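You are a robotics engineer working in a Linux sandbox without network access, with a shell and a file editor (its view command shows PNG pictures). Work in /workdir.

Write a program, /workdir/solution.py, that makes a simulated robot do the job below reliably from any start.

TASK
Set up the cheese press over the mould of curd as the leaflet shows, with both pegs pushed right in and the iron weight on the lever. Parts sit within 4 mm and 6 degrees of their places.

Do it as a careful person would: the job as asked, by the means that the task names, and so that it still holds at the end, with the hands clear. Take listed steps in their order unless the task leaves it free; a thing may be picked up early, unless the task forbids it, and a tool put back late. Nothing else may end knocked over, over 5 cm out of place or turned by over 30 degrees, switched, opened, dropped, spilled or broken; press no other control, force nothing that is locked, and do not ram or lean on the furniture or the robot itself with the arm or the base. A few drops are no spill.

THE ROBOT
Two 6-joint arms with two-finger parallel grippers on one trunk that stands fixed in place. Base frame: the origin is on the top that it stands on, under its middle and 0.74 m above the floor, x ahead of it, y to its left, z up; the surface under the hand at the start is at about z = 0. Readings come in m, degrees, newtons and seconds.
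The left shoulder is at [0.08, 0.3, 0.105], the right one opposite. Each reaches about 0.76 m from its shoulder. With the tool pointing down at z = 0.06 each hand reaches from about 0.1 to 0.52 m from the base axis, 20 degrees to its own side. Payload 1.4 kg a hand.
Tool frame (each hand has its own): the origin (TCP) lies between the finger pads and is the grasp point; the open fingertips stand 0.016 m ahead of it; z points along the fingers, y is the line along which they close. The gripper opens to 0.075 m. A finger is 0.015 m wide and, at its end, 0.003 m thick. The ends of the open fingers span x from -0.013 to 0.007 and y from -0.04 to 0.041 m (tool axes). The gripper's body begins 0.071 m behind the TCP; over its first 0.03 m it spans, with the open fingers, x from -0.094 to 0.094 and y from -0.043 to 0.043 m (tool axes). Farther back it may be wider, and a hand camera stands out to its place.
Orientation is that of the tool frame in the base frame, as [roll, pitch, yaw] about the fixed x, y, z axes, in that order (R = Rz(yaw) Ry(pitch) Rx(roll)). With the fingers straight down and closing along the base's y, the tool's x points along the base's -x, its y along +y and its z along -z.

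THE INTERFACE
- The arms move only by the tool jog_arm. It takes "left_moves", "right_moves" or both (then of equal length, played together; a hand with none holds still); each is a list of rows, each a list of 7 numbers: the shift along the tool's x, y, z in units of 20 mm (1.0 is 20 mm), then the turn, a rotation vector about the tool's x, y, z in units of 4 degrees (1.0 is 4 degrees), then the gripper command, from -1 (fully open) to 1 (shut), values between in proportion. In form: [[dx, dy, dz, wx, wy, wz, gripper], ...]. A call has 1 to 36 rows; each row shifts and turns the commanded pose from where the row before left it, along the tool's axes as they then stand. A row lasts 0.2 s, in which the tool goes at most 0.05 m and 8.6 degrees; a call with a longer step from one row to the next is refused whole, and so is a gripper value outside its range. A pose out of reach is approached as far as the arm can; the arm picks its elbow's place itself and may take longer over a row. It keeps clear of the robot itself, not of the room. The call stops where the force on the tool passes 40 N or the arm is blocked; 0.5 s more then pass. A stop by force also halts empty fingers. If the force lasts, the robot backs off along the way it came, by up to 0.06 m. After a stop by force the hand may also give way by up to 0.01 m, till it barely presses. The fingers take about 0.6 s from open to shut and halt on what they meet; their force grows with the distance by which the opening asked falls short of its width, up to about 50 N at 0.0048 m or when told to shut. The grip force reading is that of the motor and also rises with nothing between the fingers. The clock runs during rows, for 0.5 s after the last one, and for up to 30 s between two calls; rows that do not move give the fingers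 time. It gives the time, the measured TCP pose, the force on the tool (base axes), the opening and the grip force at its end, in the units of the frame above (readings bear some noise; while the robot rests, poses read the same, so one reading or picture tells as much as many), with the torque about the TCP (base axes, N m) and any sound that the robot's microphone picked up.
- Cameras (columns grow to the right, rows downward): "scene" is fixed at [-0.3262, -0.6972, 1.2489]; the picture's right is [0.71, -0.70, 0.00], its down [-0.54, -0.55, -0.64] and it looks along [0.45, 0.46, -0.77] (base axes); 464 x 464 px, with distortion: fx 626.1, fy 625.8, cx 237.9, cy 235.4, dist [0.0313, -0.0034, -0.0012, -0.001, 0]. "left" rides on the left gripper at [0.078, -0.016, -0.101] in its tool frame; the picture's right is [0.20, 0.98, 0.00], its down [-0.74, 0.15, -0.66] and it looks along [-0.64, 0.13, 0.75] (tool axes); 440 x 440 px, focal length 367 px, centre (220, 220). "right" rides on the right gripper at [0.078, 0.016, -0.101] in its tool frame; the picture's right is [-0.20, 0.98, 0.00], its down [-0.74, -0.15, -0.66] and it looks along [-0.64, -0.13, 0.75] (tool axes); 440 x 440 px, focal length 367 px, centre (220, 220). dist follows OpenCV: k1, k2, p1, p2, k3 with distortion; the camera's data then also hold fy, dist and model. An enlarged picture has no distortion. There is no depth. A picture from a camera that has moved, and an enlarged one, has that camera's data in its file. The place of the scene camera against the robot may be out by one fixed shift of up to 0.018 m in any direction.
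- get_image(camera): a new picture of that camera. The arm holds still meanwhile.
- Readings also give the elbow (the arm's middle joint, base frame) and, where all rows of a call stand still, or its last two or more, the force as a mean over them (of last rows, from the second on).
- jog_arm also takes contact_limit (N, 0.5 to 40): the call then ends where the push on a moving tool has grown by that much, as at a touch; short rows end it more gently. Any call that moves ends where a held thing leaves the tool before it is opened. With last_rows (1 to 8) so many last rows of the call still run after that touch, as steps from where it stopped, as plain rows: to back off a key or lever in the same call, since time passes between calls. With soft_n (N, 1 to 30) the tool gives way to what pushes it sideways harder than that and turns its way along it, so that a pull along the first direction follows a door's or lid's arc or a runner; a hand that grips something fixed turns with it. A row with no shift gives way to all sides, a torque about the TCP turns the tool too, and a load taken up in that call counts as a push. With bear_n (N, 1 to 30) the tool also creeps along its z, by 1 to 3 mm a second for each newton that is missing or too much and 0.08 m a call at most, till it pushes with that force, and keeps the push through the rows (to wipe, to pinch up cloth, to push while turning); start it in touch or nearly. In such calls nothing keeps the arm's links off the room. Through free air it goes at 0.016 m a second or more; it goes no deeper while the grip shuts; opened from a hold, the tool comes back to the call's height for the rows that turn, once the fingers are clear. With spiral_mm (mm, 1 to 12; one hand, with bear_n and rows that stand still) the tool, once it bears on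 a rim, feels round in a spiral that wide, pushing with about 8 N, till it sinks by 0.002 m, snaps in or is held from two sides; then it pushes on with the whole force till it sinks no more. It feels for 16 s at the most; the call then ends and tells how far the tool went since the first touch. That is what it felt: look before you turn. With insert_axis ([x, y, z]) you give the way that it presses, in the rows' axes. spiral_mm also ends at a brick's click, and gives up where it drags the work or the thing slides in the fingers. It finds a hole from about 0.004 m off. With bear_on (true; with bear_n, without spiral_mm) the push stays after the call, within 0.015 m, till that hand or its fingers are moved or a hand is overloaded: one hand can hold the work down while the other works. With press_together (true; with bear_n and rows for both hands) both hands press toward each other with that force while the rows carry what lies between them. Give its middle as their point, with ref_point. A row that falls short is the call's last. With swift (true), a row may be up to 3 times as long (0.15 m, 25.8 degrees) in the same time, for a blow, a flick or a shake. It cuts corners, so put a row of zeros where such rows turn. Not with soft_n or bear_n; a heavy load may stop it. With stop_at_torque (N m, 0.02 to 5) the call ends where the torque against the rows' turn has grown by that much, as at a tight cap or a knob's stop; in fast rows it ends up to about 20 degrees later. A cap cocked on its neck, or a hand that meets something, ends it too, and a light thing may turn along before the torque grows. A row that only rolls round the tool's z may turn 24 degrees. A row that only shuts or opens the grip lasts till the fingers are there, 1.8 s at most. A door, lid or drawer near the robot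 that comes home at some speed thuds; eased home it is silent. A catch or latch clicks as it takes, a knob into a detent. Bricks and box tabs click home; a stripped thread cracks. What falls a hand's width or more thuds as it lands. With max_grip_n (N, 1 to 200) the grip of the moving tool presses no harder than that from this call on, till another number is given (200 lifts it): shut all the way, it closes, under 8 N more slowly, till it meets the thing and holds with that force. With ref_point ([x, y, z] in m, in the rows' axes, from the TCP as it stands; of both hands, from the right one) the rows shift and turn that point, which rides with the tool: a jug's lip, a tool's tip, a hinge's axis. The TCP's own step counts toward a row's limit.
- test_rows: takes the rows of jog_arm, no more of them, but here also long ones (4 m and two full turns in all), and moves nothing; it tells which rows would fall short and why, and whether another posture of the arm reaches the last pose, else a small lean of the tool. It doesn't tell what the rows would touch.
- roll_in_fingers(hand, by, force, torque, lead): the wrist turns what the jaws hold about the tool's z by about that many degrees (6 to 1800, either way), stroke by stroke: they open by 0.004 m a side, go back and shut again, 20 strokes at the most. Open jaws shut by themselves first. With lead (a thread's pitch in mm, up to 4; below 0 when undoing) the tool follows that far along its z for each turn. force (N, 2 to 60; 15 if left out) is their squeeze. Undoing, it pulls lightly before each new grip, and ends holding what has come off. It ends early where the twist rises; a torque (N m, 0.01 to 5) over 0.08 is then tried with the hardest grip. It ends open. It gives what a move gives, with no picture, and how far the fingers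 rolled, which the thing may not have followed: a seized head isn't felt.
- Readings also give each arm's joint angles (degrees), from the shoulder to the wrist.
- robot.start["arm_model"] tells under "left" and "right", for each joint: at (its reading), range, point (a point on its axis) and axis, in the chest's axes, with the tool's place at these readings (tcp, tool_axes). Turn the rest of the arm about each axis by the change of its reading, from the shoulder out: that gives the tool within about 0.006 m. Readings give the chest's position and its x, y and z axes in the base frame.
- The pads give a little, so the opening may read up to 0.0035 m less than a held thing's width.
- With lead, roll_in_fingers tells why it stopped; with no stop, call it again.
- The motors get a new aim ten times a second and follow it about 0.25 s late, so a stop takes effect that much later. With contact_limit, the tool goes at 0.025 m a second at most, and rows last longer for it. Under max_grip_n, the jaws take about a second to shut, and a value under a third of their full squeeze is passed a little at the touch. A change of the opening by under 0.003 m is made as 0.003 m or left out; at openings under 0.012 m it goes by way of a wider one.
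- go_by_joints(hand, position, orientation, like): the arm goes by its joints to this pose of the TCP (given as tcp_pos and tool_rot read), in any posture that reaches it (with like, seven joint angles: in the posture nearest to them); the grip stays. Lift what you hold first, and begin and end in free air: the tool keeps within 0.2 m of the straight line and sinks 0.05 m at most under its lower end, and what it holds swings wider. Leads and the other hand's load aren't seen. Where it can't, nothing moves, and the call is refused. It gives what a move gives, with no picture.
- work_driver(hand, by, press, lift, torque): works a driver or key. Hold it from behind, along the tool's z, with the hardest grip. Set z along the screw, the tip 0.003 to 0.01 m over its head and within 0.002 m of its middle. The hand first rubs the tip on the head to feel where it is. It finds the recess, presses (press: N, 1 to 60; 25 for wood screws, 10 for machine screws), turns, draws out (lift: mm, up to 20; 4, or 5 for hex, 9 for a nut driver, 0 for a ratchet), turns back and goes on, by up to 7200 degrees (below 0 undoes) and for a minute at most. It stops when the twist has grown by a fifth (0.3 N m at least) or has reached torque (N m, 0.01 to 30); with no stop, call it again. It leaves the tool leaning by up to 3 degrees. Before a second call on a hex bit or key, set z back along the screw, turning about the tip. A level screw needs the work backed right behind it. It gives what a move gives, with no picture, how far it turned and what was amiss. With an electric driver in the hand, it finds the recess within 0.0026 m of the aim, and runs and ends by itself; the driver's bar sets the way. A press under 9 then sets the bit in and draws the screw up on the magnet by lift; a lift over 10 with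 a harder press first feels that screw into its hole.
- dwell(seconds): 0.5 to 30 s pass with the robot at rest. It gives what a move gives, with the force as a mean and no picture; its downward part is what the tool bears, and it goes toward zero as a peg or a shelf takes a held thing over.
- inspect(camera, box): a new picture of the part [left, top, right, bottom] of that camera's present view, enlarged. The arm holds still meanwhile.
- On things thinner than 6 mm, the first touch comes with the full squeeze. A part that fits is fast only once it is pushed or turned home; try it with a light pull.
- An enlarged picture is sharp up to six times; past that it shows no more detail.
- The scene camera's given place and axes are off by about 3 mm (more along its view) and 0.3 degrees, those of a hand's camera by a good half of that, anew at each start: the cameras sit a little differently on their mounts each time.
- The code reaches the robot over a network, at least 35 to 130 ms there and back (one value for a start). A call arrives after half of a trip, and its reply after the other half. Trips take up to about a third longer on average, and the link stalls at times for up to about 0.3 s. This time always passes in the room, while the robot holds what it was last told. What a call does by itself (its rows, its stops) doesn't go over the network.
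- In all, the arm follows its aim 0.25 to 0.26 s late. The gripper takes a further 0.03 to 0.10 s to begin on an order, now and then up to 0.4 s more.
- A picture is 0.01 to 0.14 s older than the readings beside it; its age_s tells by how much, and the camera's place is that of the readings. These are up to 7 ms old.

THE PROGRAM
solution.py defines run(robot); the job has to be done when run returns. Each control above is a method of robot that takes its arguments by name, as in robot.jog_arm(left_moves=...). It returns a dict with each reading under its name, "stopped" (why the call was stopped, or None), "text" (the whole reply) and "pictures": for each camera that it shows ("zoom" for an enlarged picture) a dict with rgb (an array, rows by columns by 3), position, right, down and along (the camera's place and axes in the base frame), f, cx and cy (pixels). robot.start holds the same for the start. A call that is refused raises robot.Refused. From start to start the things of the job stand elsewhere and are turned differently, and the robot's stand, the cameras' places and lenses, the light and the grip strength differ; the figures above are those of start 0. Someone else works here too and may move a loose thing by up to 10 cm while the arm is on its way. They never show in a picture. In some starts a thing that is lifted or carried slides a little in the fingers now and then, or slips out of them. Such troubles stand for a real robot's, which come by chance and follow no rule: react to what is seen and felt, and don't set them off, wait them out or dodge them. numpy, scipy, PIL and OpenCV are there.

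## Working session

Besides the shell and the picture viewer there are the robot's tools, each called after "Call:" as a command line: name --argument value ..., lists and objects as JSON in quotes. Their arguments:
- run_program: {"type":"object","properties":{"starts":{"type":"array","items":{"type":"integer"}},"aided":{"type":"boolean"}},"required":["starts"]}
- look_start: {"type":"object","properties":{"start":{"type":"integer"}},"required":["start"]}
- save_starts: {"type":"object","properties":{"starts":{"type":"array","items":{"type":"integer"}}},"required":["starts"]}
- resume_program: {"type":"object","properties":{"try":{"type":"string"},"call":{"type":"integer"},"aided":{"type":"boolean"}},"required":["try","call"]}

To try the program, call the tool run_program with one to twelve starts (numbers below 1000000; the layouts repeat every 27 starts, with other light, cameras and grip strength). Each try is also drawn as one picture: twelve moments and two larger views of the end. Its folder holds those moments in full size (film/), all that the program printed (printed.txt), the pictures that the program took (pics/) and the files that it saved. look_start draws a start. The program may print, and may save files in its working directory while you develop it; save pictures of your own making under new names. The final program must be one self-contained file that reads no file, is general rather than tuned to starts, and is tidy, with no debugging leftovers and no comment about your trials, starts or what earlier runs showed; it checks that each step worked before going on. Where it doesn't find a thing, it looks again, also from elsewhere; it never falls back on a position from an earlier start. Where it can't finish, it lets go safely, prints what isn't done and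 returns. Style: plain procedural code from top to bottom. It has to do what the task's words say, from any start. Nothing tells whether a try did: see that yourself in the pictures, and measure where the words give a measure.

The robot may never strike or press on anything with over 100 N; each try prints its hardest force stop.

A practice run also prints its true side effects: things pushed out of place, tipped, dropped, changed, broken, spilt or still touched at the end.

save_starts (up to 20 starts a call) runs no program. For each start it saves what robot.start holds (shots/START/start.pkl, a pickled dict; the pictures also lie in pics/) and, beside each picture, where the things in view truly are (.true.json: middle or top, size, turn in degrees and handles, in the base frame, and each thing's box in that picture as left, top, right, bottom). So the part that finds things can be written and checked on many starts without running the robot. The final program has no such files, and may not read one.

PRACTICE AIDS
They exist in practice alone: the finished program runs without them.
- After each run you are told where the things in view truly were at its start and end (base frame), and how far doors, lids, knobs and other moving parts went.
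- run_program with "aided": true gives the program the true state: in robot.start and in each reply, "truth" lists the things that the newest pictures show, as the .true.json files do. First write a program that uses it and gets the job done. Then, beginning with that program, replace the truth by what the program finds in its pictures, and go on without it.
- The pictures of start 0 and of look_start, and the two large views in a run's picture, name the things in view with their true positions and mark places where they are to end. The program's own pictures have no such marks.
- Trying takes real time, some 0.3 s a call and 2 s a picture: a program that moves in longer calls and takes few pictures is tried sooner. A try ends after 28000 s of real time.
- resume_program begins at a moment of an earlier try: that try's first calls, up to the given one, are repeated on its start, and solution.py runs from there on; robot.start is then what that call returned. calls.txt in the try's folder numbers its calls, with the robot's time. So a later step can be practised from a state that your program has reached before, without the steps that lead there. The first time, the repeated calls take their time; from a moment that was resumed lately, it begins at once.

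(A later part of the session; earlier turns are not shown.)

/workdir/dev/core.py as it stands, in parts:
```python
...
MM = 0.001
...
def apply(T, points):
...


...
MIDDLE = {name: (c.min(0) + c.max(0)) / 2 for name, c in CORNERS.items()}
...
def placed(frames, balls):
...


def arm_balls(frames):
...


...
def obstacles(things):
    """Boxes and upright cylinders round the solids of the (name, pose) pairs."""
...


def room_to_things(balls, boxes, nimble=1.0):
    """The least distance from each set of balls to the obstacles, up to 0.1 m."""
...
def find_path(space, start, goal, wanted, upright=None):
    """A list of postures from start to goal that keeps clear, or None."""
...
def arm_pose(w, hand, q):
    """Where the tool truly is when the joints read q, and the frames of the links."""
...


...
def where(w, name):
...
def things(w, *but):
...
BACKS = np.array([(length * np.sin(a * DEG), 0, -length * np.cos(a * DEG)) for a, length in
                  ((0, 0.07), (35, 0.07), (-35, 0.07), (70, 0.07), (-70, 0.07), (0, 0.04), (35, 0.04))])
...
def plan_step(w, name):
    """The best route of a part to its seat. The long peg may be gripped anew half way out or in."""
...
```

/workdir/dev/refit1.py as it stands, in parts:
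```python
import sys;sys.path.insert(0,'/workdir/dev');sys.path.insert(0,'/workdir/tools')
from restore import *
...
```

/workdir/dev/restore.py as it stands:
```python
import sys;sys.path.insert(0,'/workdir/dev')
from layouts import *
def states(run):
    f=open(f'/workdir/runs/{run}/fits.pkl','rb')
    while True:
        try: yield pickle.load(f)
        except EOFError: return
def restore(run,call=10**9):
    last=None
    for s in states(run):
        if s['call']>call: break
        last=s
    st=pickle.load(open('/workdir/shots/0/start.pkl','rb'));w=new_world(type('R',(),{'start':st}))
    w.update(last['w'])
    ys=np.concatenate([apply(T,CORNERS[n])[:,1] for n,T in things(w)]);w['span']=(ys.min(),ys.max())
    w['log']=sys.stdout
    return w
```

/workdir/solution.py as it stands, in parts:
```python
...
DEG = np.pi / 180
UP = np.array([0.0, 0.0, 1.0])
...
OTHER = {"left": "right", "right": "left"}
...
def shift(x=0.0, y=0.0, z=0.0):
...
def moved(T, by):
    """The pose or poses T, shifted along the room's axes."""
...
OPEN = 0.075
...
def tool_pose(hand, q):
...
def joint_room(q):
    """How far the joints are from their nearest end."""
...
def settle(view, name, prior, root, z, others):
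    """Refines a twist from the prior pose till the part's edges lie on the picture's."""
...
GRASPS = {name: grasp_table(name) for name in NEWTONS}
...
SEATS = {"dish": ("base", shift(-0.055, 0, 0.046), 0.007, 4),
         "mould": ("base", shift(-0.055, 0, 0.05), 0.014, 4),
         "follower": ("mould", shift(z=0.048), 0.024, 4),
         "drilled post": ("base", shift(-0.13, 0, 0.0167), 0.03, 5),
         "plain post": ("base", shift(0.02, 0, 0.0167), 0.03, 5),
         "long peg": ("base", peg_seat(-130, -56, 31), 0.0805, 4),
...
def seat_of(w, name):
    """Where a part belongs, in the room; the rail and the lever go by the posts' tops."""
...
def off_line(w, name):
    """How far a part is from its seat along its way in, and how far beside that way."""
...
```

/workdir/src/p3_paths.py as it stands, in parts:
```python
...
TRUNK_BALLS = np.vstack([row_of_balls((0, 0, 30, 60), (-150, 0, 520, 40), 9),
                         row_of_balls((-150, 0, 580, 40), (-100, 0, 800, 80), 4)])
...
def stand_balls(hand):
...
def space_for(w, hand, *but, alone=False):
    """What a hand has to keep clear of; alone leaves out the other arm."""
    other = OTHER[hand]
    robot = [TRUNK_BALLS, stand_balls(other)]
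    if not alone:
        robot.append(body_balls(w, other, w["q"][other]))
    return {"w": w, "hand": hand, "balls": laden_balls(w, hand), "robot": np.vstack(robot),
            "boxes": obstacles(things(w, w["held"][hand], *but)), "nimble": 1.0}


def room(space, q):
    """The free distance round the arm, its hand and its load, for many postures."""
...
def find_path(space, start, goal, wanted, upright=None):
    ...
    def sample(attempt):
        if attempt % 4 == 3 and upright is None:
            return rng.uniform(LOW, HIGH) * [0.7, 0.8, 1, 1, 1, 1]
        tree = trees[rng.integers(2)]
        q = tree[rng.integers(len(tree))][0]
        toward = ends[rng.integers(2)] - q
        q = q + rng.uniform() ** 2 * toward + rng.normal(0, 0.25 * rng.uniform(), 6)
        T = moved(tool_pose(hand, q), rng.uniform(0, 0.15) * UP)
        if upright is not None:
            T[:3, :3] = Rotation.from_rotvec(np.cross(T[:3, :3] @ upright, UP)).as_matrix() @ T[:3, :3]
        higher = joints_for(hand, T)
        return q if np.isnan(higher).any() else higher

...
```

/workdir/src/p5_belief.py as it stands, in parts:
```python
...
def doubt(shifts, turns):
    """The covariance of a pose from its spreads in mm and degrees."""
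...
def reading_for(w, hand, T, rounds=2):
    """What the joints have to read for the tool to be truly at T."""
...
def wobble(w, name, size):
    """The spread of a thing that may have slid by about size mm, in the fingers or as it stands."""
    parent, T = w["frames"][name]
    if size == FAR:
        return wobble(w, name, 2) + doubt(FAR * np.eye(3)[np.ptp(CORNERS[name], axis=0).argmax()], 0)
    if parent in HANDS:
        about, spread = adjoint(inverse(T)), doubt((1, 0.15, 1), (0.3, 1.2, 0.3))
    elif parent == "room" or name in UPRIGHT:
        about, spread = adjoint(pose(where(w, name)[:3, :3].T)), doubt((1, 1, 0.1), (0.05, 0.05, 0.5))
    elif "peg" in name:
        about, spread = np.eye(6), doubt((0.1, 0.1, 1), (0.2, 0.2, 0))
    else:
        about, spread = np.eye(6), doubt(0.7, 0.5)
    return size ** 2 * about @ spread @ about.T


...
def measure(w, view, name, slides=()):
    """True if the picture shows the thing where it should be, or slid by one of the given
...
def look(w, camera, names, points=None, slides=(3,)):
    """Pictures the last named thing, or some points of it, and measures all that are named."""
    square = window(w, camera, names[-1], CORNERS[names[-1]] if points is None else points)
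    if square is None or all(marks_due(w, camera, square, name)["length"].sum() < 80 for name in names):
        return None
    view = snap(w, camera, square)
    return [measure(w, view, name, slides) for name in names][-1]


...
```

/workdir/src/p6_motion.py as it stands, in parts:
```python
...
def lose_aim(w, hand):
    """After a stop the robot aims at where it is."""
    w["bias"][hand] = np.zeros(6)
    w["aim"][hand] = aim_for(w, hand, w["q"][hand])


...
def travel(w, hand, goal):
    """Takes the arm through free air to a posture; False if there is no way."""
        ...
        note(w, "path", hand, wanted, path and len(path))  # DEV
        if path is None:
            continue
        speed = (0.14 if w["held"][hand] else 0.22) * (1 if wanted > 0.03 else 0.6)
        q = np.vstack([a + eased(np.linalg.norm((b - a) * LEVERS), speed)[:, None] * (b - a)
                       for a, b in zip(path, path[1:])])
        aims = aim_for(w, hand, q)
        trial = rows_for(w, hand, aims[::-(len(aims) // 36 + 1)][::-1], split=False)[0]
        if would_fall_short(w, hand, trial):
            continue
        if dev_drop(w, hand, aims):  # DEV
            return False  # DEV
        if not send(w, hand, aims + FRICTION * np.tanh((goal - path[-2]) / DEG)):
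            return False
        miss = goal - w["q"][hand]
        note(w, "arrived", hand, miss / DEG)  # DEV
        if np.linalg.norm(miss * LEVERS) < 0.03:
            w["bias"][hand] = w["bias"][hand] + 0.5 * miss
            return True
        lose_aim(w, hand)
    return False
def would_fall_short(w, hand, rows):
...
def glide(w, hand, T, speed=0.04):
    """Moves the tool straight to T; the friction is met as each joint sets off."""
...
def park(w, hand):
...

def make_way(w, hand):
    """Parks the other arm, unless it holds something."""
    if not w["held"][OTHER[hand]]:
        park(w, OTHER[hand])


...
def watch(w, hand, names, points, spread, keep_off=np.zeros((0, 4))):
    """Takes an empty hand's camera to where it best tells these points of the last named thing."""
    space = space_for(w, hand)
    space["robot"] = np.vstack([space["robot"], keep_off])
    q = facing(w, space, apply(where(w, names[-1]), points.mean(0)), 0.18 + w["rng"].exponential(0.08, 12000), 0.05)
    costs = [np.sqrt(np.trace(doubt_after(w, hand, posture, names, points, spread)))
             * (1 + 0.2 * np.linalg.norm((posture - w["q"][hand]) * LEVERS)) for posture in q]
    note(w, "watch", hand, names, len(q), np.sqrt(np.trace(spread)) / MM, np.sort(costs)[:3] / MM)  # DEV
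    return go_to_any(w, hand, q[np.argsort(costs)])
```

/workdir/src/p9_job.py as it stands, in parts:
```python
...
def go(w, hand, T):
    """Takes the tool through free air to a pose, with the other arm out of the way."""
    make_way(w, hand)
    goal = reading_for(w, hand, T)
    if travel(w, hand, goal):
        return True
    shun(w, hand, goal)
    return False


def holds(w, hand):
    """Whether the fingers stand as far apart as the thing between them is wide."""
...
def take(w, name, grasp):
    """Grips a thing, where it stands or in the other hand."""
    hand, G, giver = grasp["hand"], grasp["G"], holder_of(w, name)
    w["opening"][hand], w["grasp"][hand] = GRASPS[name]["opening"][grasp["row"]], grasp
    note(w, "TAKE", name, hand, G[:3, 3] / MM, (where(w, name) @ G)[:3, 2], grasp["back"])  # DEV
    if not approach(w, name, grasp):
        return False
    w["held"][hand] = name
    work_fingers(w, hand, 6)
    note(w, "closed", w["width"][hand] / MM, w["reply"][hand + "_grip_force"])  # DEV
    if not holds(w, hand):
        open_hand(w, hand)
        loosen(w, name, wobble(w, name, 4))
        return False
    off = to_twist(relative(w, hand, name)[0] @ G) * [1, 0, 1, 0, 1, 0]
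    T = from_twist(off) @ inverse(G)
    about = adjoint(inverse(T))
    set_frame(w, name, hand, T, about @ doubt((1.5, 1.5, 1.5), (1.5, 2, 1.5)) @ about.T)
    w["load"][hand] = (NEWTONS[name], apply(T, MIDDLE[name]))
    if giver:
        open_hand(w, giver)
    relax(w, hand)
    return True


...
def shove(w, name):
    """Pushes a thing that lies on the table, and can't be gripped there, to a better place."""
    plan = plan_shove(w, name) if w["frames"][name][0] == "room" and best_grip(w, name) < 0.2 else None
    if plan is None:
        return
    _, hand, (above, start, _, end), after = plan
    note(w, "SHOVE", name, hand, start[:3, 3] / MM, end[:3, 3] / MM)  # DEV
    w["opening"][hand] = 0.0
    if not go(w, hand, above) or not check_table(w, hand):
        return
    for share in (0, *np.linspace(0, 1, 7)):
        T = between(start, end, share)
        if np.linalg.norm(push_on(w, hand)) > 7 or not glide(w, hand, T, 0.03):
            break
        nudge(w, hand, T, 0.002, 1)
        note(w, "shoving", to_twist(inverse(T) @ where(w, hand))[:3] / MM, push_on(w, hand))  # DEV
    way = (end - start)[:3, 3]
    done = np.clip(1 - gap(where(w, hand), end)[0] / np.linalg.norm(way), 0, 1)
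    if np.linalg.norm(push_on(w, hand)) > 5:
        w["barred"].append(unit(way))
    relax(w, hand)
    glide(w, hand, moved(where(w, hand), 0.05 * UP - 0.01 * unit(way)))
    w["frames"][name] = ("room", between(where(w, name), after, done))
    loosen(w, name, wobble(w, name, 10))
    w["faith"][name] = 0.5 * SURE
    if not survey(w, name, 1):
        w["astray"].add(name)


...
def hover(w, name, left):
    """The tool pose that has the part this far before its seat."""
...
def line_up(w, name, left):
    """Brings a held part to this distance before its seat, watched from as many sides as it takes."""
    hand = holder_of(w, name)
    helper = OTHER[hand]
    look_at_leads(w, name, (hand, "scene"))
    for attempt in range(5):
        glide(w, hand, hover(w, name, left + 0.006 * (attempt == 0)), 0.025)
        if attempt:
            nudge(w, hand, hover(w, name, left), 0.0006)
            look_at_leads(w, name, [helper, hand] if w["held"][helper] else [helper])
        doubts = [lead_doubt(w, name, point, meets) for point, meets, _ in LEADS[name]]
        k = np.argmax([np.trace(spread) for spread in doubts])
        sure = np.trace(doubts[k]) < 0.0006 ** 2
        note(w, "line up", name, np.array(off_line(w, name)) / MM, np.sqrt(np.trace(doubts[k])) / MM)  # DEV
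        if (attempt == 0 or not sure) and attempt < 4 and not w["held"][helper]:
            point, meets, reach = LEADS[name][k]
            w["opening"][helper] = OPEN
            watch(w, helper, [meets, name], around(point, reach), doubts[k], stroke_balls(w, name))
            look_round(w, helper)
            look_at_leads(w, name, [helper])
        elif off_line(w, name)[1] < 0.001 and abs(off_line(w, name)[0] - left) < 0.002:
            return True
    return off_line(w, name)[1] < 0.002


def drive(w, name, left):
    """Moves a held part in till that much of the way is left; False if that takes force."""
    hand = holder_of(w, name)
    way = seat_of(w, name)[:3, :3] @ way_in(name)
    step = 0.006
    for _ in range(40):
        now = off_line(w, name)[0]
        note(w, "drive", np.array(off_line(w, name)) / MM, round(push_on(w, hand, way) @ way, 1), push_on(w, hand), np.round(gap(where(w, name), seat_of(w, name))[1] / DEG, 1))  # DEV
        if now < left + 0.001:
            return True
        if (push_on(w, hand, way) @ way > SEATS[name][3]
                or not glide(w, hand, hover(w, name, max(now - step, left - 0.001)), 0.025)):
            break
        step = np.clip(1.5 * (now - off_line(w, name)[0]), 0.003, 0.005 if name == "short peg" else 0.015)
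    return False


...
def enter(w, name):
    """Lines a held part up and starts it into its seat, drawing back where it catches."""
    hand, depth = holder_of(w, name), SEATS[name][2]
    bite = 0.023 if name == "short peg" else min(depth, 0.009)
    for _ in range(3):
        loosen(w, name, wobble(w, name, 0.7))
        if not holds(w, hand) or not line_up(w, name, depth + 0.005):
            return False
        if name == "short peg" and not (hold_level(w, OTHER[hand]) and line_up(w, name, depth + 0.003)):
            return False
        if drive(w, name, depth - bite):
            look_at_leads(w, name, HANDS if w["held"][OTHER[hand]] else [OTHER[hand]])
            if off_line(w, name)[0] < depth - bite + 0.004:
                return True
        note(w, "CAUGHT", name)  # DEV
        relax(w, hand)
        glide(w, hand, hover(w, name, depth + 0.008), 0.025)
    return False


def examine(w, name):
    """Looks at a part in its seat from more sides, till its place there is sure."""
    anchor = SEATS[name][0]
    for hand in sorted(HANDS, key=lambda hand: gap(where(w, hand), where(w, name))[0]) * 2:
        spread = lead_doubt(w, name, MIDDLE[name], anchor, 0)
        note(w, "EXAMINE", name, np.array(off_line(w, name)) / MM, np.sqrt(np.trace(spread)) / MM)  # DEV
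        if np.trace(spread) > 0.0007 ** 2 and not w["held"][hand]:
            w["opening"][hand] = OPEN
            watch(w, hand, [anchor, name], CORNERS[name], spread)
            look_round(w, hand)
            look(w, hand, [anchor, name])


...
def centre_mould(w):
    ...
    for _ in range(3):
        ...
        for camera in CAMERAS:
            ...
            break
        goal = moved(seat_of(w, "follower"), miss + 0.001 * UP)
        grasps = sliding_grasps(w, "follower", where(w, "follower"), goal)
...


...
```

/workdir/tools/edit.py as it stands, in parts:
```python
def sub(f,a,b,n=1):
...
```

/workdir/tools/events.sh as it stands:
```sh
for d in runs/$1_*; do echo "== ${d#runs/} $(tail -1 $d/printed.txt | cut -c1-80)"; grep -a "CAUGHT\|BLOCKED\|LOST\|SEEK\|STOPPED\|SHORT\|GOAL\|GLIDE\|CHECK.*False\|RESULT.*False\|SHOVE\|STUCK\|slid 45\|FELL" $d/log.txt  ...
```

View /workdir/v/a.png

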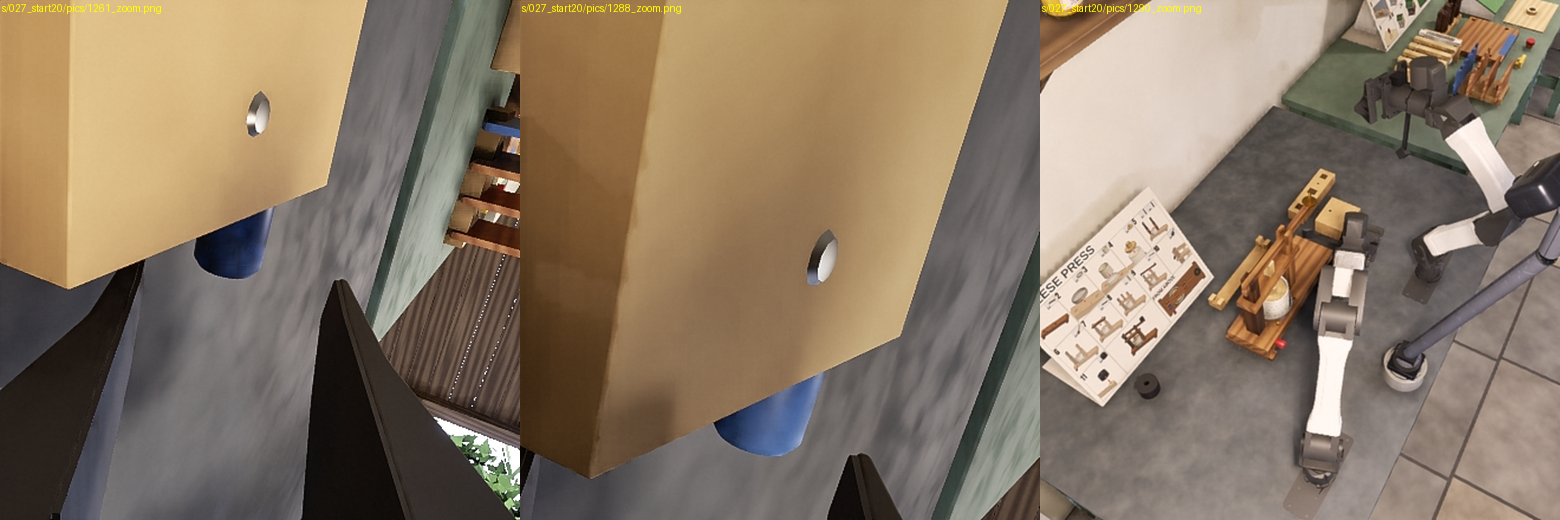

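```bash
cd /workdir && grep -n 'w\["opening"\]\[[a-z]*\]\( =\|,\)' src/*.py | grep -v "def \|return" | cut -c1-150; cat > /tmp/e3.py <<'EOF'
import sys,re
sys.path.insert(0,'/workdir/tools')
from edit import sub,cut
sub('p6_motion.py','''def make_way(w, hand):''','''def set_opening(w, hand, opening):
    """Chooses the fingers' opening for the next moves; a hand that has no room for it leaves its place first."""
    before, after = (room(space_for(dict(w, opening={hand: gap, OTHER[hand]: w["opening"][OTHER[hand]]}), hand),
                          w["q"][hand][None])[0] for gap in (w["opening"][hand], opening))
    if after < min(before - 0.002, 0.012):
        park(w, hand)
    w["opening"][hand] = opening


def make_way(w, hand):''')
sub('p6_motion.py','''    before, after = (room(space_for(dict(w, opening={hand: gap, OTHER[hand]: w["opening"][OTHER[hand]]}), hand),
                          w["q"][hand][None])[0] for gap in (w["opening"][hand], opening))
''','''    changed = dict(w, opening={**w["opening"], hand: opening})
    before, after = (room(space_for(state, hand), w["q"][hand][None])[0] for state in (w, changed))
''')
sub('p6_motion.py','''        w["opening"][hand] = OPEN
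        parked''','''        set_opening(w, hand, OPEN)
        parked''')
sub('p6_motion.py','''    """Takes an empty hand's camera to where it best tells these points of the last named thing."""
''','''    """Takes an empty hand's camera to where it best tells these points of the last named thing."""
    set_opening(w, hand, OPEN)
''')
sub('p8b_search.py','''            w["opening"][hand] = OPEN
''','')
sub('p9_job.py','''            w["opening"][helper] = OPEN
''','')
sub('p9_job.py','''            w["opening"][hand] = OPEN
''','')
sub('p9_job.py','''    w["opening"][hand] = 0.0
''','''    set_opening(w, hand, 0.0)
''')
sub('p9_job.py','''    w["opening"][hand], w["grasp"][hand] = GRASPS[name]["opening"][grasp["row"]], grasp
''','''    set_opening(w, hand, GRASPS[name]["opening"][grasp["row"]])
    w["grasp"][hand] = grasp
''')
sub('p9_job.py','''    goal = reading_for(w, hand, T)
    if travel(w, hand, goal):
        return True
''','''    goal = reading_for(w, hand, T)
    if travel(w, hand, goal) or (not w["held"][hand] and park(w, hand) and travel(w, hand, goal)):
        return True
''')
sub('p3_paths.py','''        T = moved(tool_pose(hand, q), rng.uniform(0, 0.15) * UP)
''','''        back, up = rng.uniform(0, 0.15) * np.array([0.6, 0] if attempt % 4 == 1 else [0, 1])
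        T = moved(tool_pose(hand, q) @ shift(z=-back), up * UP)
''')
sub('p3_paths.py','''    robot = [TRUNK_BALLS, stand_balls(other)]''','''    robot = [TRUNK_BALLS, stand_balls(other) + (0, 0, 0, 0.018)]''')
# looks
sub('p5_belief.py','''    return [measure(w, view, name, slides) for name in names][-1]''',
'''    for name in names[:-1]:
        measure(w, view, name, slides[:1])
    return measure(w, view, names[-1], slides)''')
sub('p5_belief.py','''    else:
        about, spread = np.eye(6), doubt(0.7, 0.5)
''','''    else:
        about, spread = np.eye(6), doubt(0.2, 0.15) if "post" in name else doubt(0.7, 0.5)
''')
# aim
sub('p6_motion.py','''    """After a stop the robot aims at where it is."""
''','''    """After a stop, or at a joint's end, the robot aims at where it is."""
    if w["held"][hand] and not holds(w, hand):
        w["load"][hand] = (0.0, np.zeros(3))
''')
sub('p6_motion.py','''        if would_fall_short(w, hand, trial):
            continue
''','''        if would_fall_short(w, hand, trial):
            if joint_room(w["q"][hand]) < 6 * DEG:
                lose_aim(w, hand)
            continue
''')
# run-up
sub('p9_job.py','''hover(w, name, left + 0.006 * (attempt == 0))''','''hover(w, name, left + 0.003 * (attempt == 0))''')
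sub('p9_job.py','''    """Moves a held part in till that much of the way is left; False if that takes force."""''',
'''    """Moves a held part in till that much of the way is left; False if that takes force.
    Short steps before the seat's mouth let the joints' friction settle."""''')
sub('p9_job.py','''    step = 0.006
''','''    step = 0.004
''')
sub('p9_job.py','''        step = np.clip(1.5 * (now - off_line(w, name)[0]), 0.003, 0.005 if name == "short peg" else 0.015)
''','''        careful = name == "short peg" or now > SEATS[name][2]
        step = np.clip(1.5 * (now - off_line(w, name)[0]), 0.003, 0.005 if careful else 0.015)
''')
sub('p9_job.py','''not line_up(w, name, depth + 0.005):''','''not line_up(w, name, depth + 0.008):''')
sub('p9_job.py','''line_up(w, name, depth + 0.003)):''','''line_up(w, name, depth + 0.009)):''')
sub('p9_job.py','''        glide(w, hand, hover(w, name, depth + 0.008), 0.025)
''','''        glide(w, hand, hover(w, name, depth + 0.011), 0.025)
''')
sub('p9_job.py','''        goal = moved(seat_of(w, "follower"), miss + 0.001 * UP)''','''        goal = moved(seat_of(w, "follower"), 0.8 * miss + 0.001 * UP)''')
EOF
python3 /tmp/e3.py && python3 tools/build.py dev && python3 tools/lint.py solution.py; grep -n "def rise" -B1 -A3 src/p6_motion.py | head -3; grep -a -h "SHORT" runs/027_start1/log.txt | head -2 | cut -c1-250; awk '$1>900 && $1<960' runs/027_start1/log.txt | grep -a -v "  fit" | cut -c1-110 | head -20
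```

```text
src/p6_motion.py:206:        w["opening"][hand] = OPEN
src/p8b_search.py:417:            w["opening"][hand] = OPEN
src/p9_job.py:96:    w["opening"][hand], w["grasp"][hand] = GRASPS[name]["opening"][grasp["row"]], grasp
src/p9_job.py:207:    w["opening"][hand] = 0.0
src/p9_job.py:265:            w["opening"][helper] = OPEN
src/p9_job.py:354:            w["opening"][hand] = OPEN
unused local dev_record T
unused: ['dev_place', 'run']
166-
167:def rise(w, hand):
168-    """Lifts a hand straight up from among the things, tilting it no more than its wrist needs."""
 925.4   312 SHORT left hand would fall short: row 3 (row 3: joint 6 at its end (1 is at the shoulder); short by 0.005 m and 3.0 degrees; another posture of the arm reaches the last pose)
 925.4   312 SHORT left hand would fall short: row 3 (row 3: joint 6 at its end (1 is at the shoulder); short by 0.005 m and 3.0 degrees; another posture of the arm reaches the last pose)
 900.6   312 TAKE rail left [-33.  -11.5   7.9] [ 0.9 -0.3  0.4] 4
 900.6   312 path left 0.04 6
 925.4   312 arrived left [ 0.  -0.  -0.  -4.  -0.  13.9]
 925.4   312 path left 0.02 2
 925.4   312 SHORT left hand would fall short: row 3 (row 3: joint 6 at its end (1 is at the shoulder); short 
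 925.4   312 path left 0.02 2
 925.4   312 SHORT left hand would fall short: row 3 (row 3: joint 6 at its end (1 is at the shoulder); short 
 925.4   312 path left 0.01 2
 925.4   312 SHORT left hand would fall short: row 3 (row 3: joint 6 at its end (1 is at the shoulder); short 
 925.4   314 ROUTE rail 0.48 0 0
 925.4   314 HAND OVER rail right [485.9  49.8 265.3]
 925.4   314 path left 0.04 4
 936.8   314 arrived left [-3.8  0.3  2.  -6.5  4.7 -5.6]
 936.8   314 path left 0.02 2
 938.2   314 arrived left [-0.4  0.  -0.4 -0.8  0.4 -0.3]
 938.2   315 path right 0.04 5
 945.6   315 arrived right [-0.1 -0.2  0.   1.  -0.   0.2]
 945.6   315 TAKE rail left [-33.  -11.5   7.9] [ 0.2 -1.   0.1] 0
 945.6   315 path left 0.04 2
 951.1   315 arrived left [-0.  -0.1 -0.9  3.5 -0.7 -2.1]
```

```bash
cd /workdir; cp -r src bak/src_2300; df -h /workdir | tail -1; du -sh runs
```

```text
/dev/vda        252G   12G   70G  14% /
9.8G	runs
```

Call:
run_program --starts '[25,53,57,34,35,39]' --aided true

```text
start 25: the program ran to its end; ended at 2151 s after 1535 calls; force stops 0; side effects: none; picture: runs/028_start25/film.png
truly, at the start (base frame, m): cheese press base middle [0.372, -0.178, 0.027], turned -94.0 degrees; whey dish middle [0.165, -0.083, 0.009], turned -84.0 degrees; cheese mould middle [0.37, 0.079, 0.036], turned 80.0 degrees; round follower middle [0.143, 0.113, 0.019], turned 137.0 degrees; drilled post middle [0.349, -0.66, 0.119], turned -110.0 degrees; plain post middle [0.163, -0.329, 0.119], turned -109.0 degrees; guide rail middle [0.151, -0.477, 0.008], turned -168.0 degrees; square ram middle [0.458, -0.55, 0.047], turned -90.0 degrees; press lever middle [0.488, -0.15, 0.038], turned -90.0 degrees; iron weight middle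 [0.449, 0.216, 0.017], turned 167.0 degrees; long peg middle [0.332, -0.4, 0.03], turned -90.0 degrees; leaflet middle [0.636, 0.12, 0.133], turned -91.0 degrees
truly, at the end (base frame, m): cheese press base middle [0.307, -0.153, 0.027], turned -95.0 degrees; whey dish middle [0.313, -0.099, 0.055], turned -26.0 degrees; drilled post middle [0.32, -0.025, 0.137], turned -95.0 degrees; plain post middle [0.306, -0.174, 0.136], turned -95.0 degrees; guide rail middle [0.313, -0.099, 0.174], turned -95.0 degrees; press lever middle [0.307, -0.158, 0.239], turned -95.0 degrees; iron weight middle [0.294, -0.297, 0.257], turned 99.0 degrees; short peg middle [0.313, -0.026, 0.234], turned -96.0 degrees
The press is set up.

start 53: the program ran to its end; ended at 2296 s after 1654 calls; force stops 0; side effects: none; picture: runs/028_start53/film.png
truly, at the start (base frame, m): cheese press base middle [0.346, -0.173, 0.027], turned -81.0 degrees; whey dish middle [0.135, 0.035, 0.009], turned -144.0 degrees; cheese mould middle [0.381, 0.076, 0.036], turned 1.0 degrees; round follower middle [0.29, 0.225, 0.019], turned 82.0 degrees; drilled post middle [0.623, -0.208, 0.119], turned -36.0 degrees; plain post middle [0.548, -0.571, 0.119], turned 171.0 degrees; guide rail middle [0.162, -0.595, 0.008], turned 134.0 degrees; square ram middle [0.458, -0.55, 0.047], turned -90.0 degrees; press lever middle [0.488, -0.15, 0.038], turned -90.0 degrees; iron weight middle [0.408, 0.256, 0.017], turned 54.0 degrees; long peg middle [0.332, -0.4, 0.03], turned -90.0 degrees; short peg middle [0.311, -0.46, 0.031], turned -90.0 degrees; leaflet middle [0.652, 0.089, 0.133], turned -92.0 degrees
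truly, at the end (base frame, m): cheese press base middle [0.346, -0.173, 0.027], turned -81.0 degrees; whey dish middle [0.337, -0.118, 0.055], turned 155.0 degrees; cheese mould middle [0.337, -0.118, 0.086], turned -12.0 degrees; round follower middle [0.338, -0.118, 0.117], turned 1.0 degrees; drilled post middle [0.326, -0.046, 0.137], turned -81.0 degrees; plain post middle [0.35, -0.193, 0.136], turned -81.0 degrees; guide rail middle [0.338, -0.12, 0.174], turned 99.0 degrees; square ram middle [0.338, -0.12, 0.179], turned -81.0 degrees; press lever middle [0.347, -0.177, 0.239], turned -81.0 degrees; iron weight middle [0.369, -0.315, 0.257], turned -9.0 degrees; long peg middle [0.299, -0.049, 0.031], turned -81.0 degrees
The press is set up.

start 57: the program ran to its end; ended at 1611 s after 1254 calls; force stops 1, the hardest at 40 N; side effects: none; picture: runs/028_start57/film.png
truly, at the start (base frame, m): cheese press base middle [0.264, 0.042, 0.027], turned -54.0 degrees; whey dish middle [0.253, 0.322, 0.009], turned -100.0 degrees; cheese mould middle [0.409, 0.39, 0.036], turned -104.0 degrees; round follower middle [0.197, 0.514, 0.019], turned -35.0 degrees; drilled post middle [0.475, -0.146, 0.119], turned -92.0 degrees; plain post middle [0.615, -0.167, 0.119], turned -77.0 degrees; guide rail middle [0.23, -0.466, 0.008], turned -53.0 degrees; square ram middle [0.458, -0.35, 0.047], turned -90.0 degrees; press lever middle [0.488, 0.05, 0.038], turned -90.0 degrees; iron weight middle [0.359, 0.493, 0.017], turned 7.0 degrees; long peg middle [0.332, -0.2, 0.03], turned -90.0 degrees; short peg middle [0.311, -0.26, 0.031], turned -90.0 degrees; leaflet middle [0.64, 0.305, 0.133], turned -94.0 degrees
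truly, at the end (base frame, m): cheese press base middle [0.238, 0.08, 0.027], turned 21.0 degrees; whey dish middle [0.187, 0.06, 0.055], turned 174.0 degrees; cheese mould middle [0.186, 0.06, 0.086], turned -172.0 degrees; drilled post middle [0.118, 0.034, 0.137], turned 21.0 degrees; plain post middle [0.257, 0.087, 0.136], turned 21.0 degrees; guide rail middle [0.188, 0.061, 0.174], turned 21.0 degrees; press lever middle [0.242, 0.081, 0.239], turned 21.0 degrees; iron weight middle [0.371, 0.131, 0.257], turned -45.0 degrees; short peg middle [0.121, 0.029, 0.234], turned 21.0 degrees
The press is set up.

start 34: the program ran to its end; ended at 1516 s after 584 calls; force stops 0; side effects: none; picture: runs/028_start34/film.png
truly, at the start (base frame, m): cheese press base middle [0.244, -0.109, 0.027], turned -6.0 degrees; whey dish middle [0.201, 0.087, 0.009], turned -159.0 degrees; cheese mould middle [0.332, 0.196, 0.036], turned -97.0 degrees; round follower middle [0.262, 0.328, 0.019], turned -98.0 degrees; drilled post middle [0.173, -0.124, 0.061], turned 43.0 degrees; plain post middle [0.555, -0.17, 0.119], turned 38.0 degrees; guide rail middle [0.289, -0.506, 0.008], turned 21.0 degrees; square ram middle [0.458, -0.45, 0.047], turned -90.0 degrees; press lever middle [0.488, -0.05, 0.038], turned -90.0 degrees; iron weight middle [0.228, 0.43, 0.017], turned -59.0 degrees; long peg middle [0.332, -0.3, 0.03], turned -90.0 degrees; short peg middle [0.311, -0.36, 0.031], turned -90.0 degrees; leaflet middle [0.634, 0.14, 0.133], turned -90.0 degrees
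truly, at the end (base frame, m): cheese press base middle [0.235, -0.056, 0.027], turned 171.0 degrees; whey dish middle [0.29, -0.064, 0.055], turned -152.0 degrees; cheese mould middle [0.289, -0.065, 0.086], turned -128.0 degrees; round follower middle [0.288, -0.065, 0.117], turned -155.0 degrees; plain post middle [0.555, -0.17, 0.119], turned 38.0 degrees; guide rail middle [0.289, -0.506, 0.008], turned 21.0 degrees; press lever middle [0.488, -0.05, 0.038], turned -90.0 degrees; iron weight middle [0.228, 0.43, 0.017], turned -59.0 degrees; long peg middle [0.332, -0.3, 0.03], turned -90.0 degrees; short peg middle [0.311, -0.36, 0.031], turned -90.0 degrees
Not done: drilled post, plain post, long peg, rail, ram, lever, short peg, weight

start 35: the program ran to its end; ended at 1820 s after 1313 calls; force stops 0; side effects: none; picture: runs/028_start35/film.png
truly, at the start (base frame, m): cheese press base middle [0.368, -0.206, 0.027], turned -88.0 degrees; whey dish middle [0.194, 0.024, 0.009], turned -106.0 degrees; cheese mould middle [0.347, 0.063, 0.036], turned 81.0 degrees; round follower middle [0.249, 0.239, 0.019], turned -143.0 degrees; drilled post middle [0.629, -0.575, 0.119], turned 161.0 degrees; plain post middle [0.213, -0.499, 0.119], turned 31.0 degrees; guide rail middle [0.279, -0.706, 0.008], turned -97.0 degrees; square ram middle [0.458, -0.65, 0.047], turned -90.0 degrees; press lever middle [0.488, -0.25, 0.038], turned -90.0 degrees; iron weight middle [0.474, 0.246, 0.017], turned -68.0 degrees; long peg middle [0.332, -0.5, 0.03], turned -90.0 degrees; short peg middle [0.311, -0.56, 0.031], turned -90.0 degrees; leaflet middle [0.639, 0.072, 0.133], turned -96.0 degrees
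truly, at the end (base frame, m): cheese press base middle [0.369, -0.206, 0.027], turned -88.0 degrees; whey dish middle [0.367, -0.152, 0.055], turned -5.0 degrees; cheese mould middle [0.367, -0.152, 0.086], turned 71.0 degrees; round follower middle [0.368, -0.152, 0.117], turned -171.0 degrees; drilled post middle [0.365, -0.077, 0.137], turned -88.0 degrees; plain post middle [0.369, -0.227, 0.136], turned 91.0 degrees; guide rail middle [0.367, -0.152, 0.174], turned -88.0 degrees; press lever middle [0.369, -0.21, 0.239], turned -88.0 degrees; iron weight middle [0.373, -0.349, 0.257], turned -159.0 degrees; long peg middle [0.338, -0.077, 0.031], turned -89.0 degrees
The press is set up.

start 39: the program ran to its end; ended at 1622 s after 1310 calls; force stops 0; side effects: none; picture: runs/028_start39/film.png
truly, at the start (base frame, m): cheese press base middle [0.371, 0.14, 0.027], turned -84.0 degrees; whey dish middle [0.181, 0.131, 0.009], turned -55.0 degrees; cheese mould middle [0.255, 0.402, 0.036], turned -1.0 degrees; round follower middle [0.303, 0.511, 0.019], turned 168.0 degrees; drilled post middle [0.56, 0.179, 0.119], turned 21.0 degrees; plain post middle [0.597, -0.213, 0.119], turned 55.0 degrees; guide rail middle [0.128, -0.075, 0.008], turned 117.0 degrees; square ram middle [0.458, -0.25, 0.047], turned -90.0 degrees; press lever middle [0.488, 0.15, 0.038], turned -90.0 degrees; iron weight middle [0.403, 0.567, 0.017], turned 149.0 degrees; long peg middle [0.332, -0.1, 0.03], turned -90.0 degrees; short peg middle [0.311, -0.16, 0.031], turned -90.0 degrees; leaflet middle [0.662, 0.435, 0.133], turned -91.0 degrees
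truly, at the end (base frame, m): cheese press base middle [0.391, 0.277, 0.027], turned -102.0 degrees; whey dish middle [0.404, 0.331, 0.055], turned 122.0 degrees; cheese mould middle [0.403, 0.331, 0.086], turned -40.0 degrees; round follower middle [0.404, 0.331, 0.117], turned 159.0 degrees; drilled post middle [0.42, 0.404, 0.137], turned 78.0 degrees; plain post middle [0.388, 0.258, 0.136], turned 77.0 degrees; guide rail middle [0.404, 0.331, 0.174], turned 78.0 degrees; square ram middle [0.404, 0.331, 0.179], turned -13.0 degrees; press lever middle [0.392, 0.274, 0.239], turned -102.0 degrees; iron weight middle [0.361, 0.139, 0.257], turned 77.0 degrees; long peg middle [0.394, 0.41, 0.031], turned -103.0 degrees; short peg middle [0.413, 0.405, 0.234], turned -103.0 degrees
The press is set up.
```

```bash
cd /workdir; sh tools/events.sh 028 100 20; grep -a "CENTRE" runs/028_*/log.txt | cut -c6-80
```

```text
== 028_start25 The press is set up.
 216.2 SEEK base; 735.7 BLOCKED True 5.42;1050.0 RESULT long peg [ -0.2 0.6 -49.8 1.3 -0.1 0. ] False;1820.7 STOPPED stopped in row 9 (right hand): the held thing left the tool; the commanded pose;1820.7 LOST weight;1826.7 SEEK weight;1923.6 STOPPED stopped in row 6 (right hand): the held thing left the tool; the commanded pose;1926.0 LOST weight;1932.6 SEEK weight;
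== 028_start34 Not done: drilled post, plain post, long peg, rail, ram, lever, short peg, weigh
 441.1 SEEK mould; 639.6 STOPPED stopped in row 9 (left hand): the held thing left the tool; the commanded pose ; 639.6 LOST follower; 645.4 SEEK follower; 708.0 fit 502 right plain post q0.69 s2.1 n225 slid 45; 854.9 fit 545 scene plain post q0.64 s0.7 n405 slid 45; 864.0 SHOVE drilled post right [ 23.1 -471.2 29.4] [ 20.7 -527.4 29.4]; 864.0 SHOVE drilled post right [ 55.1 -468.3 23.9] [ 50.9 -536.6 23.9]; 864.0 fit 576 right plain post q0.80 s1.0 n231 slid 45;
== 028_start35 The press is set up.
1532.4 RESULT short peg [ 0.4 1.7 -13.6 4.4 0.6 -0. ] False;1572.0 RESULT short peg [ 0.2 1.2 -12.1 3.9 0.3 0.1] False;
== 028_start39 The press is set up.
 238.5 BLOCKED True 5.36;1120.5 BLOCKED True 10.37;1386.8 CAUGHT short peg;1420.9 CAUGHT short peg;
== 028_start53 The press is set up.
1250.1 RESULT long peg [ -0.6 0.2 -51. 1.3 -0.1 -0. ] False;1291.9 RESULT long peg [ 0.1 0.3 -28.2 0.6 0.1 -0. ] False;1904.8 CAUGHT short peg;1930.1 CAUGHT short peg;1948.3 CAUGHT short peg;
== 028_start57 The press is set up.
 221.6 STOPPED stopped in row 1 (left hand): the force on the tool passed its limit at 40 N (t; 727.3 RESULT long peg [ -0.2 1.3 -49.7 1.3 0.2 0.1] False; 768.7 RESULT long peg [ 0.1 0.3 -2.2 0.1 0.3 -0. ] False; 842.6 STOPPED stopped in row 14 (right hand): the held thing left the tool; the commanded pos; 842.6 LOST rail; 848.3 SEEK rail; 886.8 STOPPED stopped in row 6 (right hand): the held thing left the tool; the commanded pose; 886.8 LOST rail; 893.0 SEEK rail; 997.1 BLOCKED False 4.0;1284.0 GOAL not free left [nan nan nan nan nan nan];
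028_start25/log.txt: 527.0   251 CENTRE [ 0.4  1.8 -0. ]
028_start25/log.txt: 570.9   254 CENTRE [-0.8  0.7 -0. ]
028_start34/log.txt: 854.9   467 CENTRE [ 0.8  0.2 -0. ]
028_start35/log.txt: 615.6   358 CENTRE [-0.7  1.  -0. ]
028_start39/log.txt: 519.0   247 CENTRE [ 0.1  0.1 -0. ]
028_start53/log.txt: 765.5   313 CENTRE [ 2.5 -1.2 -0. ]
028_start53/log.txt: 804.4   316 CENTRE [-0.1 -0.7 -0. ]
028_start57/log.txt: 479.5   289 CENTRE [ 0.7  0.2 -0. ]
```

```bash
cd /workdir && awk '/RESULT follower/{p=1} p{print}' runs/028_start34/log.txt | grep -a -v "   fit\|weigh\|arrived\|TRUTH\|path\|EXAMINE\|confirm" | cut -c1-120 | head -50; grep -a "SITE\|SET DOWN\|TAKE" runs/028_start34/log.txt | head -12 | cut -c1-150
```

```text
 854.9   466 RESULT follower [ 0.4  0.5 -0.3 -0.1 -0.   0.1] True
 854.9   467 CENTRE [ 0.8  0.2 -0. ]
 854.9   469 ROUTE drilled post 1.6 0 0
 854.9   469 TAKE drilled post right [ -4.8   0.  193.5] [ 0.3  0.  -0.9] 0
 864.0   491 ROUTE drilled post 0.62 0 0
 864.0   491 TAKE drilled post right [-4.8  0.  93.5] [ 0.3  0.  -0.9] 0
 864.0   512 ROUTE drilled post 0.48 0 0
 864.0   512 TAKE drilled post right [-4.8  0.  96.5] [-0.3 -0.1 -0.9] 0
 864.0   534 ROUTE drilled post 0.48 0 0
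 864.0   534 TAKE drilled post right [-4.8  0.  58.5] [ 0.3  0.  -0.9] 1
 864.0   557 ROUTE drilled post 0.4 0 0
 864.0   557 TAKE drilled post right [ -4.   0. 127.] [-0. -0. -1.] 0
 864.0   580 ROUTE drilled post 0.35 0 0
 864.0   580 TAKE drilled post right [ -2.    0.  134.6] [ 0.5  0.1 -0.9] 2
 864.0   605 ROUTE drilled post 0.28 0 0
 864.0   605 TAKE drilled post right [ -4.   0. 192.] [-0. -0. -1.] 0
 864.0   629 ROUTE drilled post 0.29 0 0
 864.0   629 TAKE drilled post right [ -4.5   0.  132.3] [-0.2 -0.  -1. ] 0
 864.0   652 ROUTE drilled post 0.17 0 0
 864.0   652 TAKE drilled post right [ -3.4   0.  133.6] [ 0.2  0.  -1. ] 0
 864.0   676 ROUTE drilled post 0.16 0 0
 864.0   676 TAKE drilled post right [-4.  0. 57.] [-0. -0. -1.] 0
 864.0   698 ROUTE drilled post 0.16 0 0
 864.0   698 TAKE drilled post right [ -5.    0.  171.4] [ 0.5  0.1 -0.9] 0
 864.0   721 ROUTE drilled post 0.14 0 0
 864.0   721 TAKE drilled post right [ -2.7   0.  167.8] [-0.3 -0.1 -0.9] 0
 864.0   745 ROUTE drilled post 0.13 0 0
 864.0   745 TAKE drilled post right [-2.   0.  64.6] [ 0.5  0.1 -0.9] 2
 864.0   787 ROUTE drilled post 0.14 0 0
 864.0   787 TAKE drilled post right [ -4.5   0.  197.3] [-0.2 -0.  -1. ] 0
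 864.0   826 ROUTE drilled post 0.14 0 0
 864.0   826 TAKE drilled post right [ -3.4   0.  198.6] [ 0.2  0.  -1. ] 0
 864.0   865 ROUTE drilled post 0.09 0 0
 864.0   865 TAKE drilled post right [-3.4  0.  98.6] [ 0.2  0.  -1. ] 0
 864.0   904 ROUTE drilled post 0.09 0 0
 864.0   904 TAKE drilled post right [ -4.5   0.  132.3] [-0.2 -0.  -1. ] 0
 864.0   947 ROUTE drilled post 0.09 0 0
 864.0   947 TAKE drilled post right [ -2.7   0.  125.8] [-0.3 -0.1 -0.9] 0
 864.0   986 ROUTE drilled post 0.09 0 0
 864.0   986 TAKE drilled post right [ -4.   0. 127.] [-0. -0. -1.] 0
 864.0  1025 ROUTE drilled post 0.09 0 0
 864.0  1025 TAKE drilled post right [-4.8  0.  93.5] [ 0.3  0.  -0.9] 0
 864.0  1065 ROUTE drilled post 0.06 0 0
 864.0  1065 TAKE drilled post right [-4.  0. 57.] [-0. -0. -1.] 0
 864.0  1106 ROUTE drilled post 0.06 0 0
 864.0  1113 SHOVE drilled post right [  23.1 -471.2   29.4] [  20.7 -527.4   29.4]
 864.0  1153 ROUTE drilled post 0.06 0 0
 864.0  1153 TAKE drilled post right [-4.8  0.  58.5] [ 0.3  0.  -0.9] 1
 864.0  1193 ROUTE drilled post 0.06 0 0
 864.0  1199 SHOVE drilled post right [  55.1 -468.3   23.9] [  50.9 -536.6   23.9]
 274.2   112 TAKE drilled post right [-4.8  0.  93.5] [-0.  -0.3 -0.9] 4
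 304.1   113 SET DOWN drilled post right [ 221.8 -475.3   14.7]
 330.2   263 SITE [ 248.1 -107.2] -6 55.17 [26.   3.7  3.4  4.5  6.3  2.   3.4  2.   1.9  1.9]
 330.2   263 SITE [239.  -58.5] 171 39.02 [5.1 3.7 2.1 4.4 5.8 2.  2.2 1.9 1.9 1.9]
 330.2   263 SITE [234.2 -90.3] 155 39.63 [5.1 3.7 2.1 4.4 6.3 2.  2.4 1.9 1.9 1.9]
 330.2   264 TAKE base right [19.5 34.  55. ] [-0. -0. -1.] 0
 386.2   264 SET DOWN base right [239.  -58.5   0. ]
 412.2   267 TAKE dish left [-35.3  35.7  21.5] [-0.2 -0.2 -0.9] 0
 540.0   311 TAKE mould left [14.2 38.1 65.4] [ 0.5 -0.3 -0.8] 0
 608.1   319 TAKE follower left [-4.5 -2.6 32.6] [ 0.3  0.2 -0.9] 0
 667.2   338 TAKE follower left [-5.2  0.  32.6] [ 0.3  0.  -0.9] 0
 854.9   469 TAKE drilled post right [ -4.8   0.  193.5] [ 0.3  0.  -0.9] 0
```

```bash
cd /workdir && awk '$1>850 && $1<865' runs/028_start34/log.txt | grep -a -v "   fit\|weigh\|TRUTH\|EXAMINE\|confirm" | cut -c1-120 | sed -n 3,22p; awk '$1>805 && $1<865' runs/028_start34/log.txt | grep -a "plain post" | head -8 | cut -c1-100;  awk '$1>205 && $1<240' runs/028_start57/log.txt | grep -a -v "   fit\|weigh\|TRUTH\|confirm" | cut -c1-260 | head -24
```

```text
 854.9   469 ROUTE drilled post 1.6 0 0
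 854.9   469 TAKE drilled post right [ -4.8   0.  193.5] [ 0.3  0.  -0.9] 0
 854.9   469 path left 0.04 2
 864.0   469 arrived left [ 0.4 -0.6  0.3  0.   0.8  0.1]
 864.0   471 path right 0.04 None
 864.0   474 path right 0.02 None
 864.0   476 path right 0.02 None
 864.0   479 path right 0.01 None
 864.0   481 path right 0.04 None
 864.0   484 path right 0.02 None
 864.0   486 path right 0.02 None
 864.0   488 path right 0.01 None
 864.0   491 ROUTE drilled post 0.62 0 0
 864.0   491 TAKE drilled post right [-4.8  0.  93.5] [ 0.3  0.  -0.9] 0
 864.0   493 path right 0.04 None
 864.0   495 path right 0.02 None
 864.0   497 path right 0.02 None
 864.0   500 path right 0.01 None
 864.0   502 path right 0.04 None
 864.0   504 path right 0.02 None
 806.9   463    fit 523 right plain post q0.76 s0.8 n231 
 854.9   467    fit 545 scene plain post q0.64 s0.7 n405 slid 45
 854.9   468    fit 549 scene plain post q0.65 s0.5 n403 
 854.9   468    fit 550 scene plain post q0.64 s0.6 n406 
 864.0  1247    fit 576 right plain post q0.80 s1.0 n231 slid 45
 207.0   261 arrived right [ 0.4  0.4 -0.4  0.3  0.3  0. ]
 207.0   261 path left 0.04 2
 212.5   261 arrived left [-0.2  0.4 -0.5  0.5  0.   0. ]
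 214.9   262 at grasp 0.45 [-0.7 -1.5 -1.5  0.1 -0.4 -0.1] [ 0.1  0.  -3.1]
 216.4   262 at grasp 0.2 [-0.6 -0.4  0.3 -0.  -0.1  0.2] [ 0.2  0.1 -3.1]
 220.7   262 at grasp 0 [ 0.4  0.2  0.9 -0.2  0.2 -0. ] [0.2 0.6 1.2]
 221.6   262 STOPPED stopped in row 1 (left hand): the force on the tool passed its limit at 40 N (the readings are from after the stop); the commanded pose is now the measured one
 221.6   262 closed 49.0 7.9
 227.3   262 TAKE base left [ 16.7 -34.   54.7] [ 0.1 -0.1 -1. ] 0
 227.3   262 path left 0.04 2
 228.9   262 arrived left [ 0.2 -0.5  0.1 -0.1  0.1  0.2]
 232.1   263 at grasp 0.45 [-0.5  0.6 -0.7 -0.1 -0.5 -0.1] [-0.4 -0.1 -3.8]
 236.0   263 at grasp 0.2 [ 1.2 -0.1  2.3  0.1  0.4 -0. ] [-0.3 -0.   1.3]
```

```bash
cd /workdir && export OMP_NUM_THREADS=1 OPENBLAS_NUM_THREADS=1; cat > /tmp/p34.py <<'EOF'
import sys,time;sys.path.insert(0,'/workdir/dev')
from restore import *
np.set_printoptions(precision=1,suppress=True,linewidth=170)
w=restore('028_start34',551);w['step']='drilled post';del w['log']
print(w['q']['right']/DEG,w['q']['left']/DEG,w['span'],w['floor'])
for n,P in things(w): print(n,apply(P,MIDDLE[n])/MM)
q=w['q']['right'];sp=space_for(w,'right');print(room(sp,q[None])/MM)
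T,fr=arm_pose(w,'right',q[None]);arm,tool=arm_balls(fr),placed(T,sp['balls'])
print(T[0,:3,3]/MM)
for n,P in things(w):
    b=obstacles([(n,P)]);a,t=room_to_things(arm,b)[0],room_to_things(tool,b)[0]
    if min(a,t)<0.05:print(n,a/MM,t/MM,P[:3,3]/MM)
r=plan_step(w,'drilled post');g=r['pick']
w['opening']['right']=GRASPS['drilled post']['opening'][g['row']]
goal=reading_for(w,'right',where(w,'drilled post')@g['G']@shift(*BACKS[g['back']]))
print(goal/DEG,room(sp,np.array([q,goal]))/MM)
print([(lambda p: p and len(p))(find_path(sp,q,goal,x)) for x in (0.035,0.022,0.012)])
EOF
python3 /tmp/p34.py; grep -n 'w\["floor"\]' src/*.py | cut -c1-120
```

```text
[-29.2 -73.4 151.5  55.2   9.5  74.8] [60.8 26.9 52.6 83.1 99.6 19.3] (np.float64(-0.5646339514383318), np.float64(0.45626425739164256)) 0.0
base [238.7 -54.8  26.7]
dish [293.1 -62.1  55. ]
mould [292.3 -63.4  86.3]
follower [291.9 -63.9 116.9]
drilled post [ 104.6 -492.4   15.1]
plain post [ 556.8 -165.7  120. ]
long peg [ 336.1 -298.7   29.6]
rail [ 292.3 -505.8    7.4]
ram [ 462.  -449.1   46.1]
lever [491.1 -48.3  36.8]
short peg [ 315.  -358.9   30.2]
weight [231.3 431.2  16.4]
rack [ 461.6 -378.9   16.8]
peg block [ 351.6 -328.8   22.2]
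cradle [491.3 -48.4  13.9]
leaflet [617.6 140.6 132.6]
[41.7]
[ 188.2 -162.7  226.8]
[-127.4    6.9  111.1   72.2   73.    44.1] [41.7 49.3]
[None, None, None]
src/p3_paths.py:141:    floor = np.minimum(floor, (arm[:, 6:, 2] - arm[:, 6:, 3]).min(1)) - w["floor"]
src/p8b_search.py:413:    w["floor"] = 0.0
src/p8b_search.py:445:        w["floor"], camera = TALLEST, "scene"
src/p8b_search.py:454:    w["floor"] = 0.0
src/p9_job.py:525:    w["floor"] = TALLEST
src/p9_job.py:529:    w["floor"] = 0.0
```

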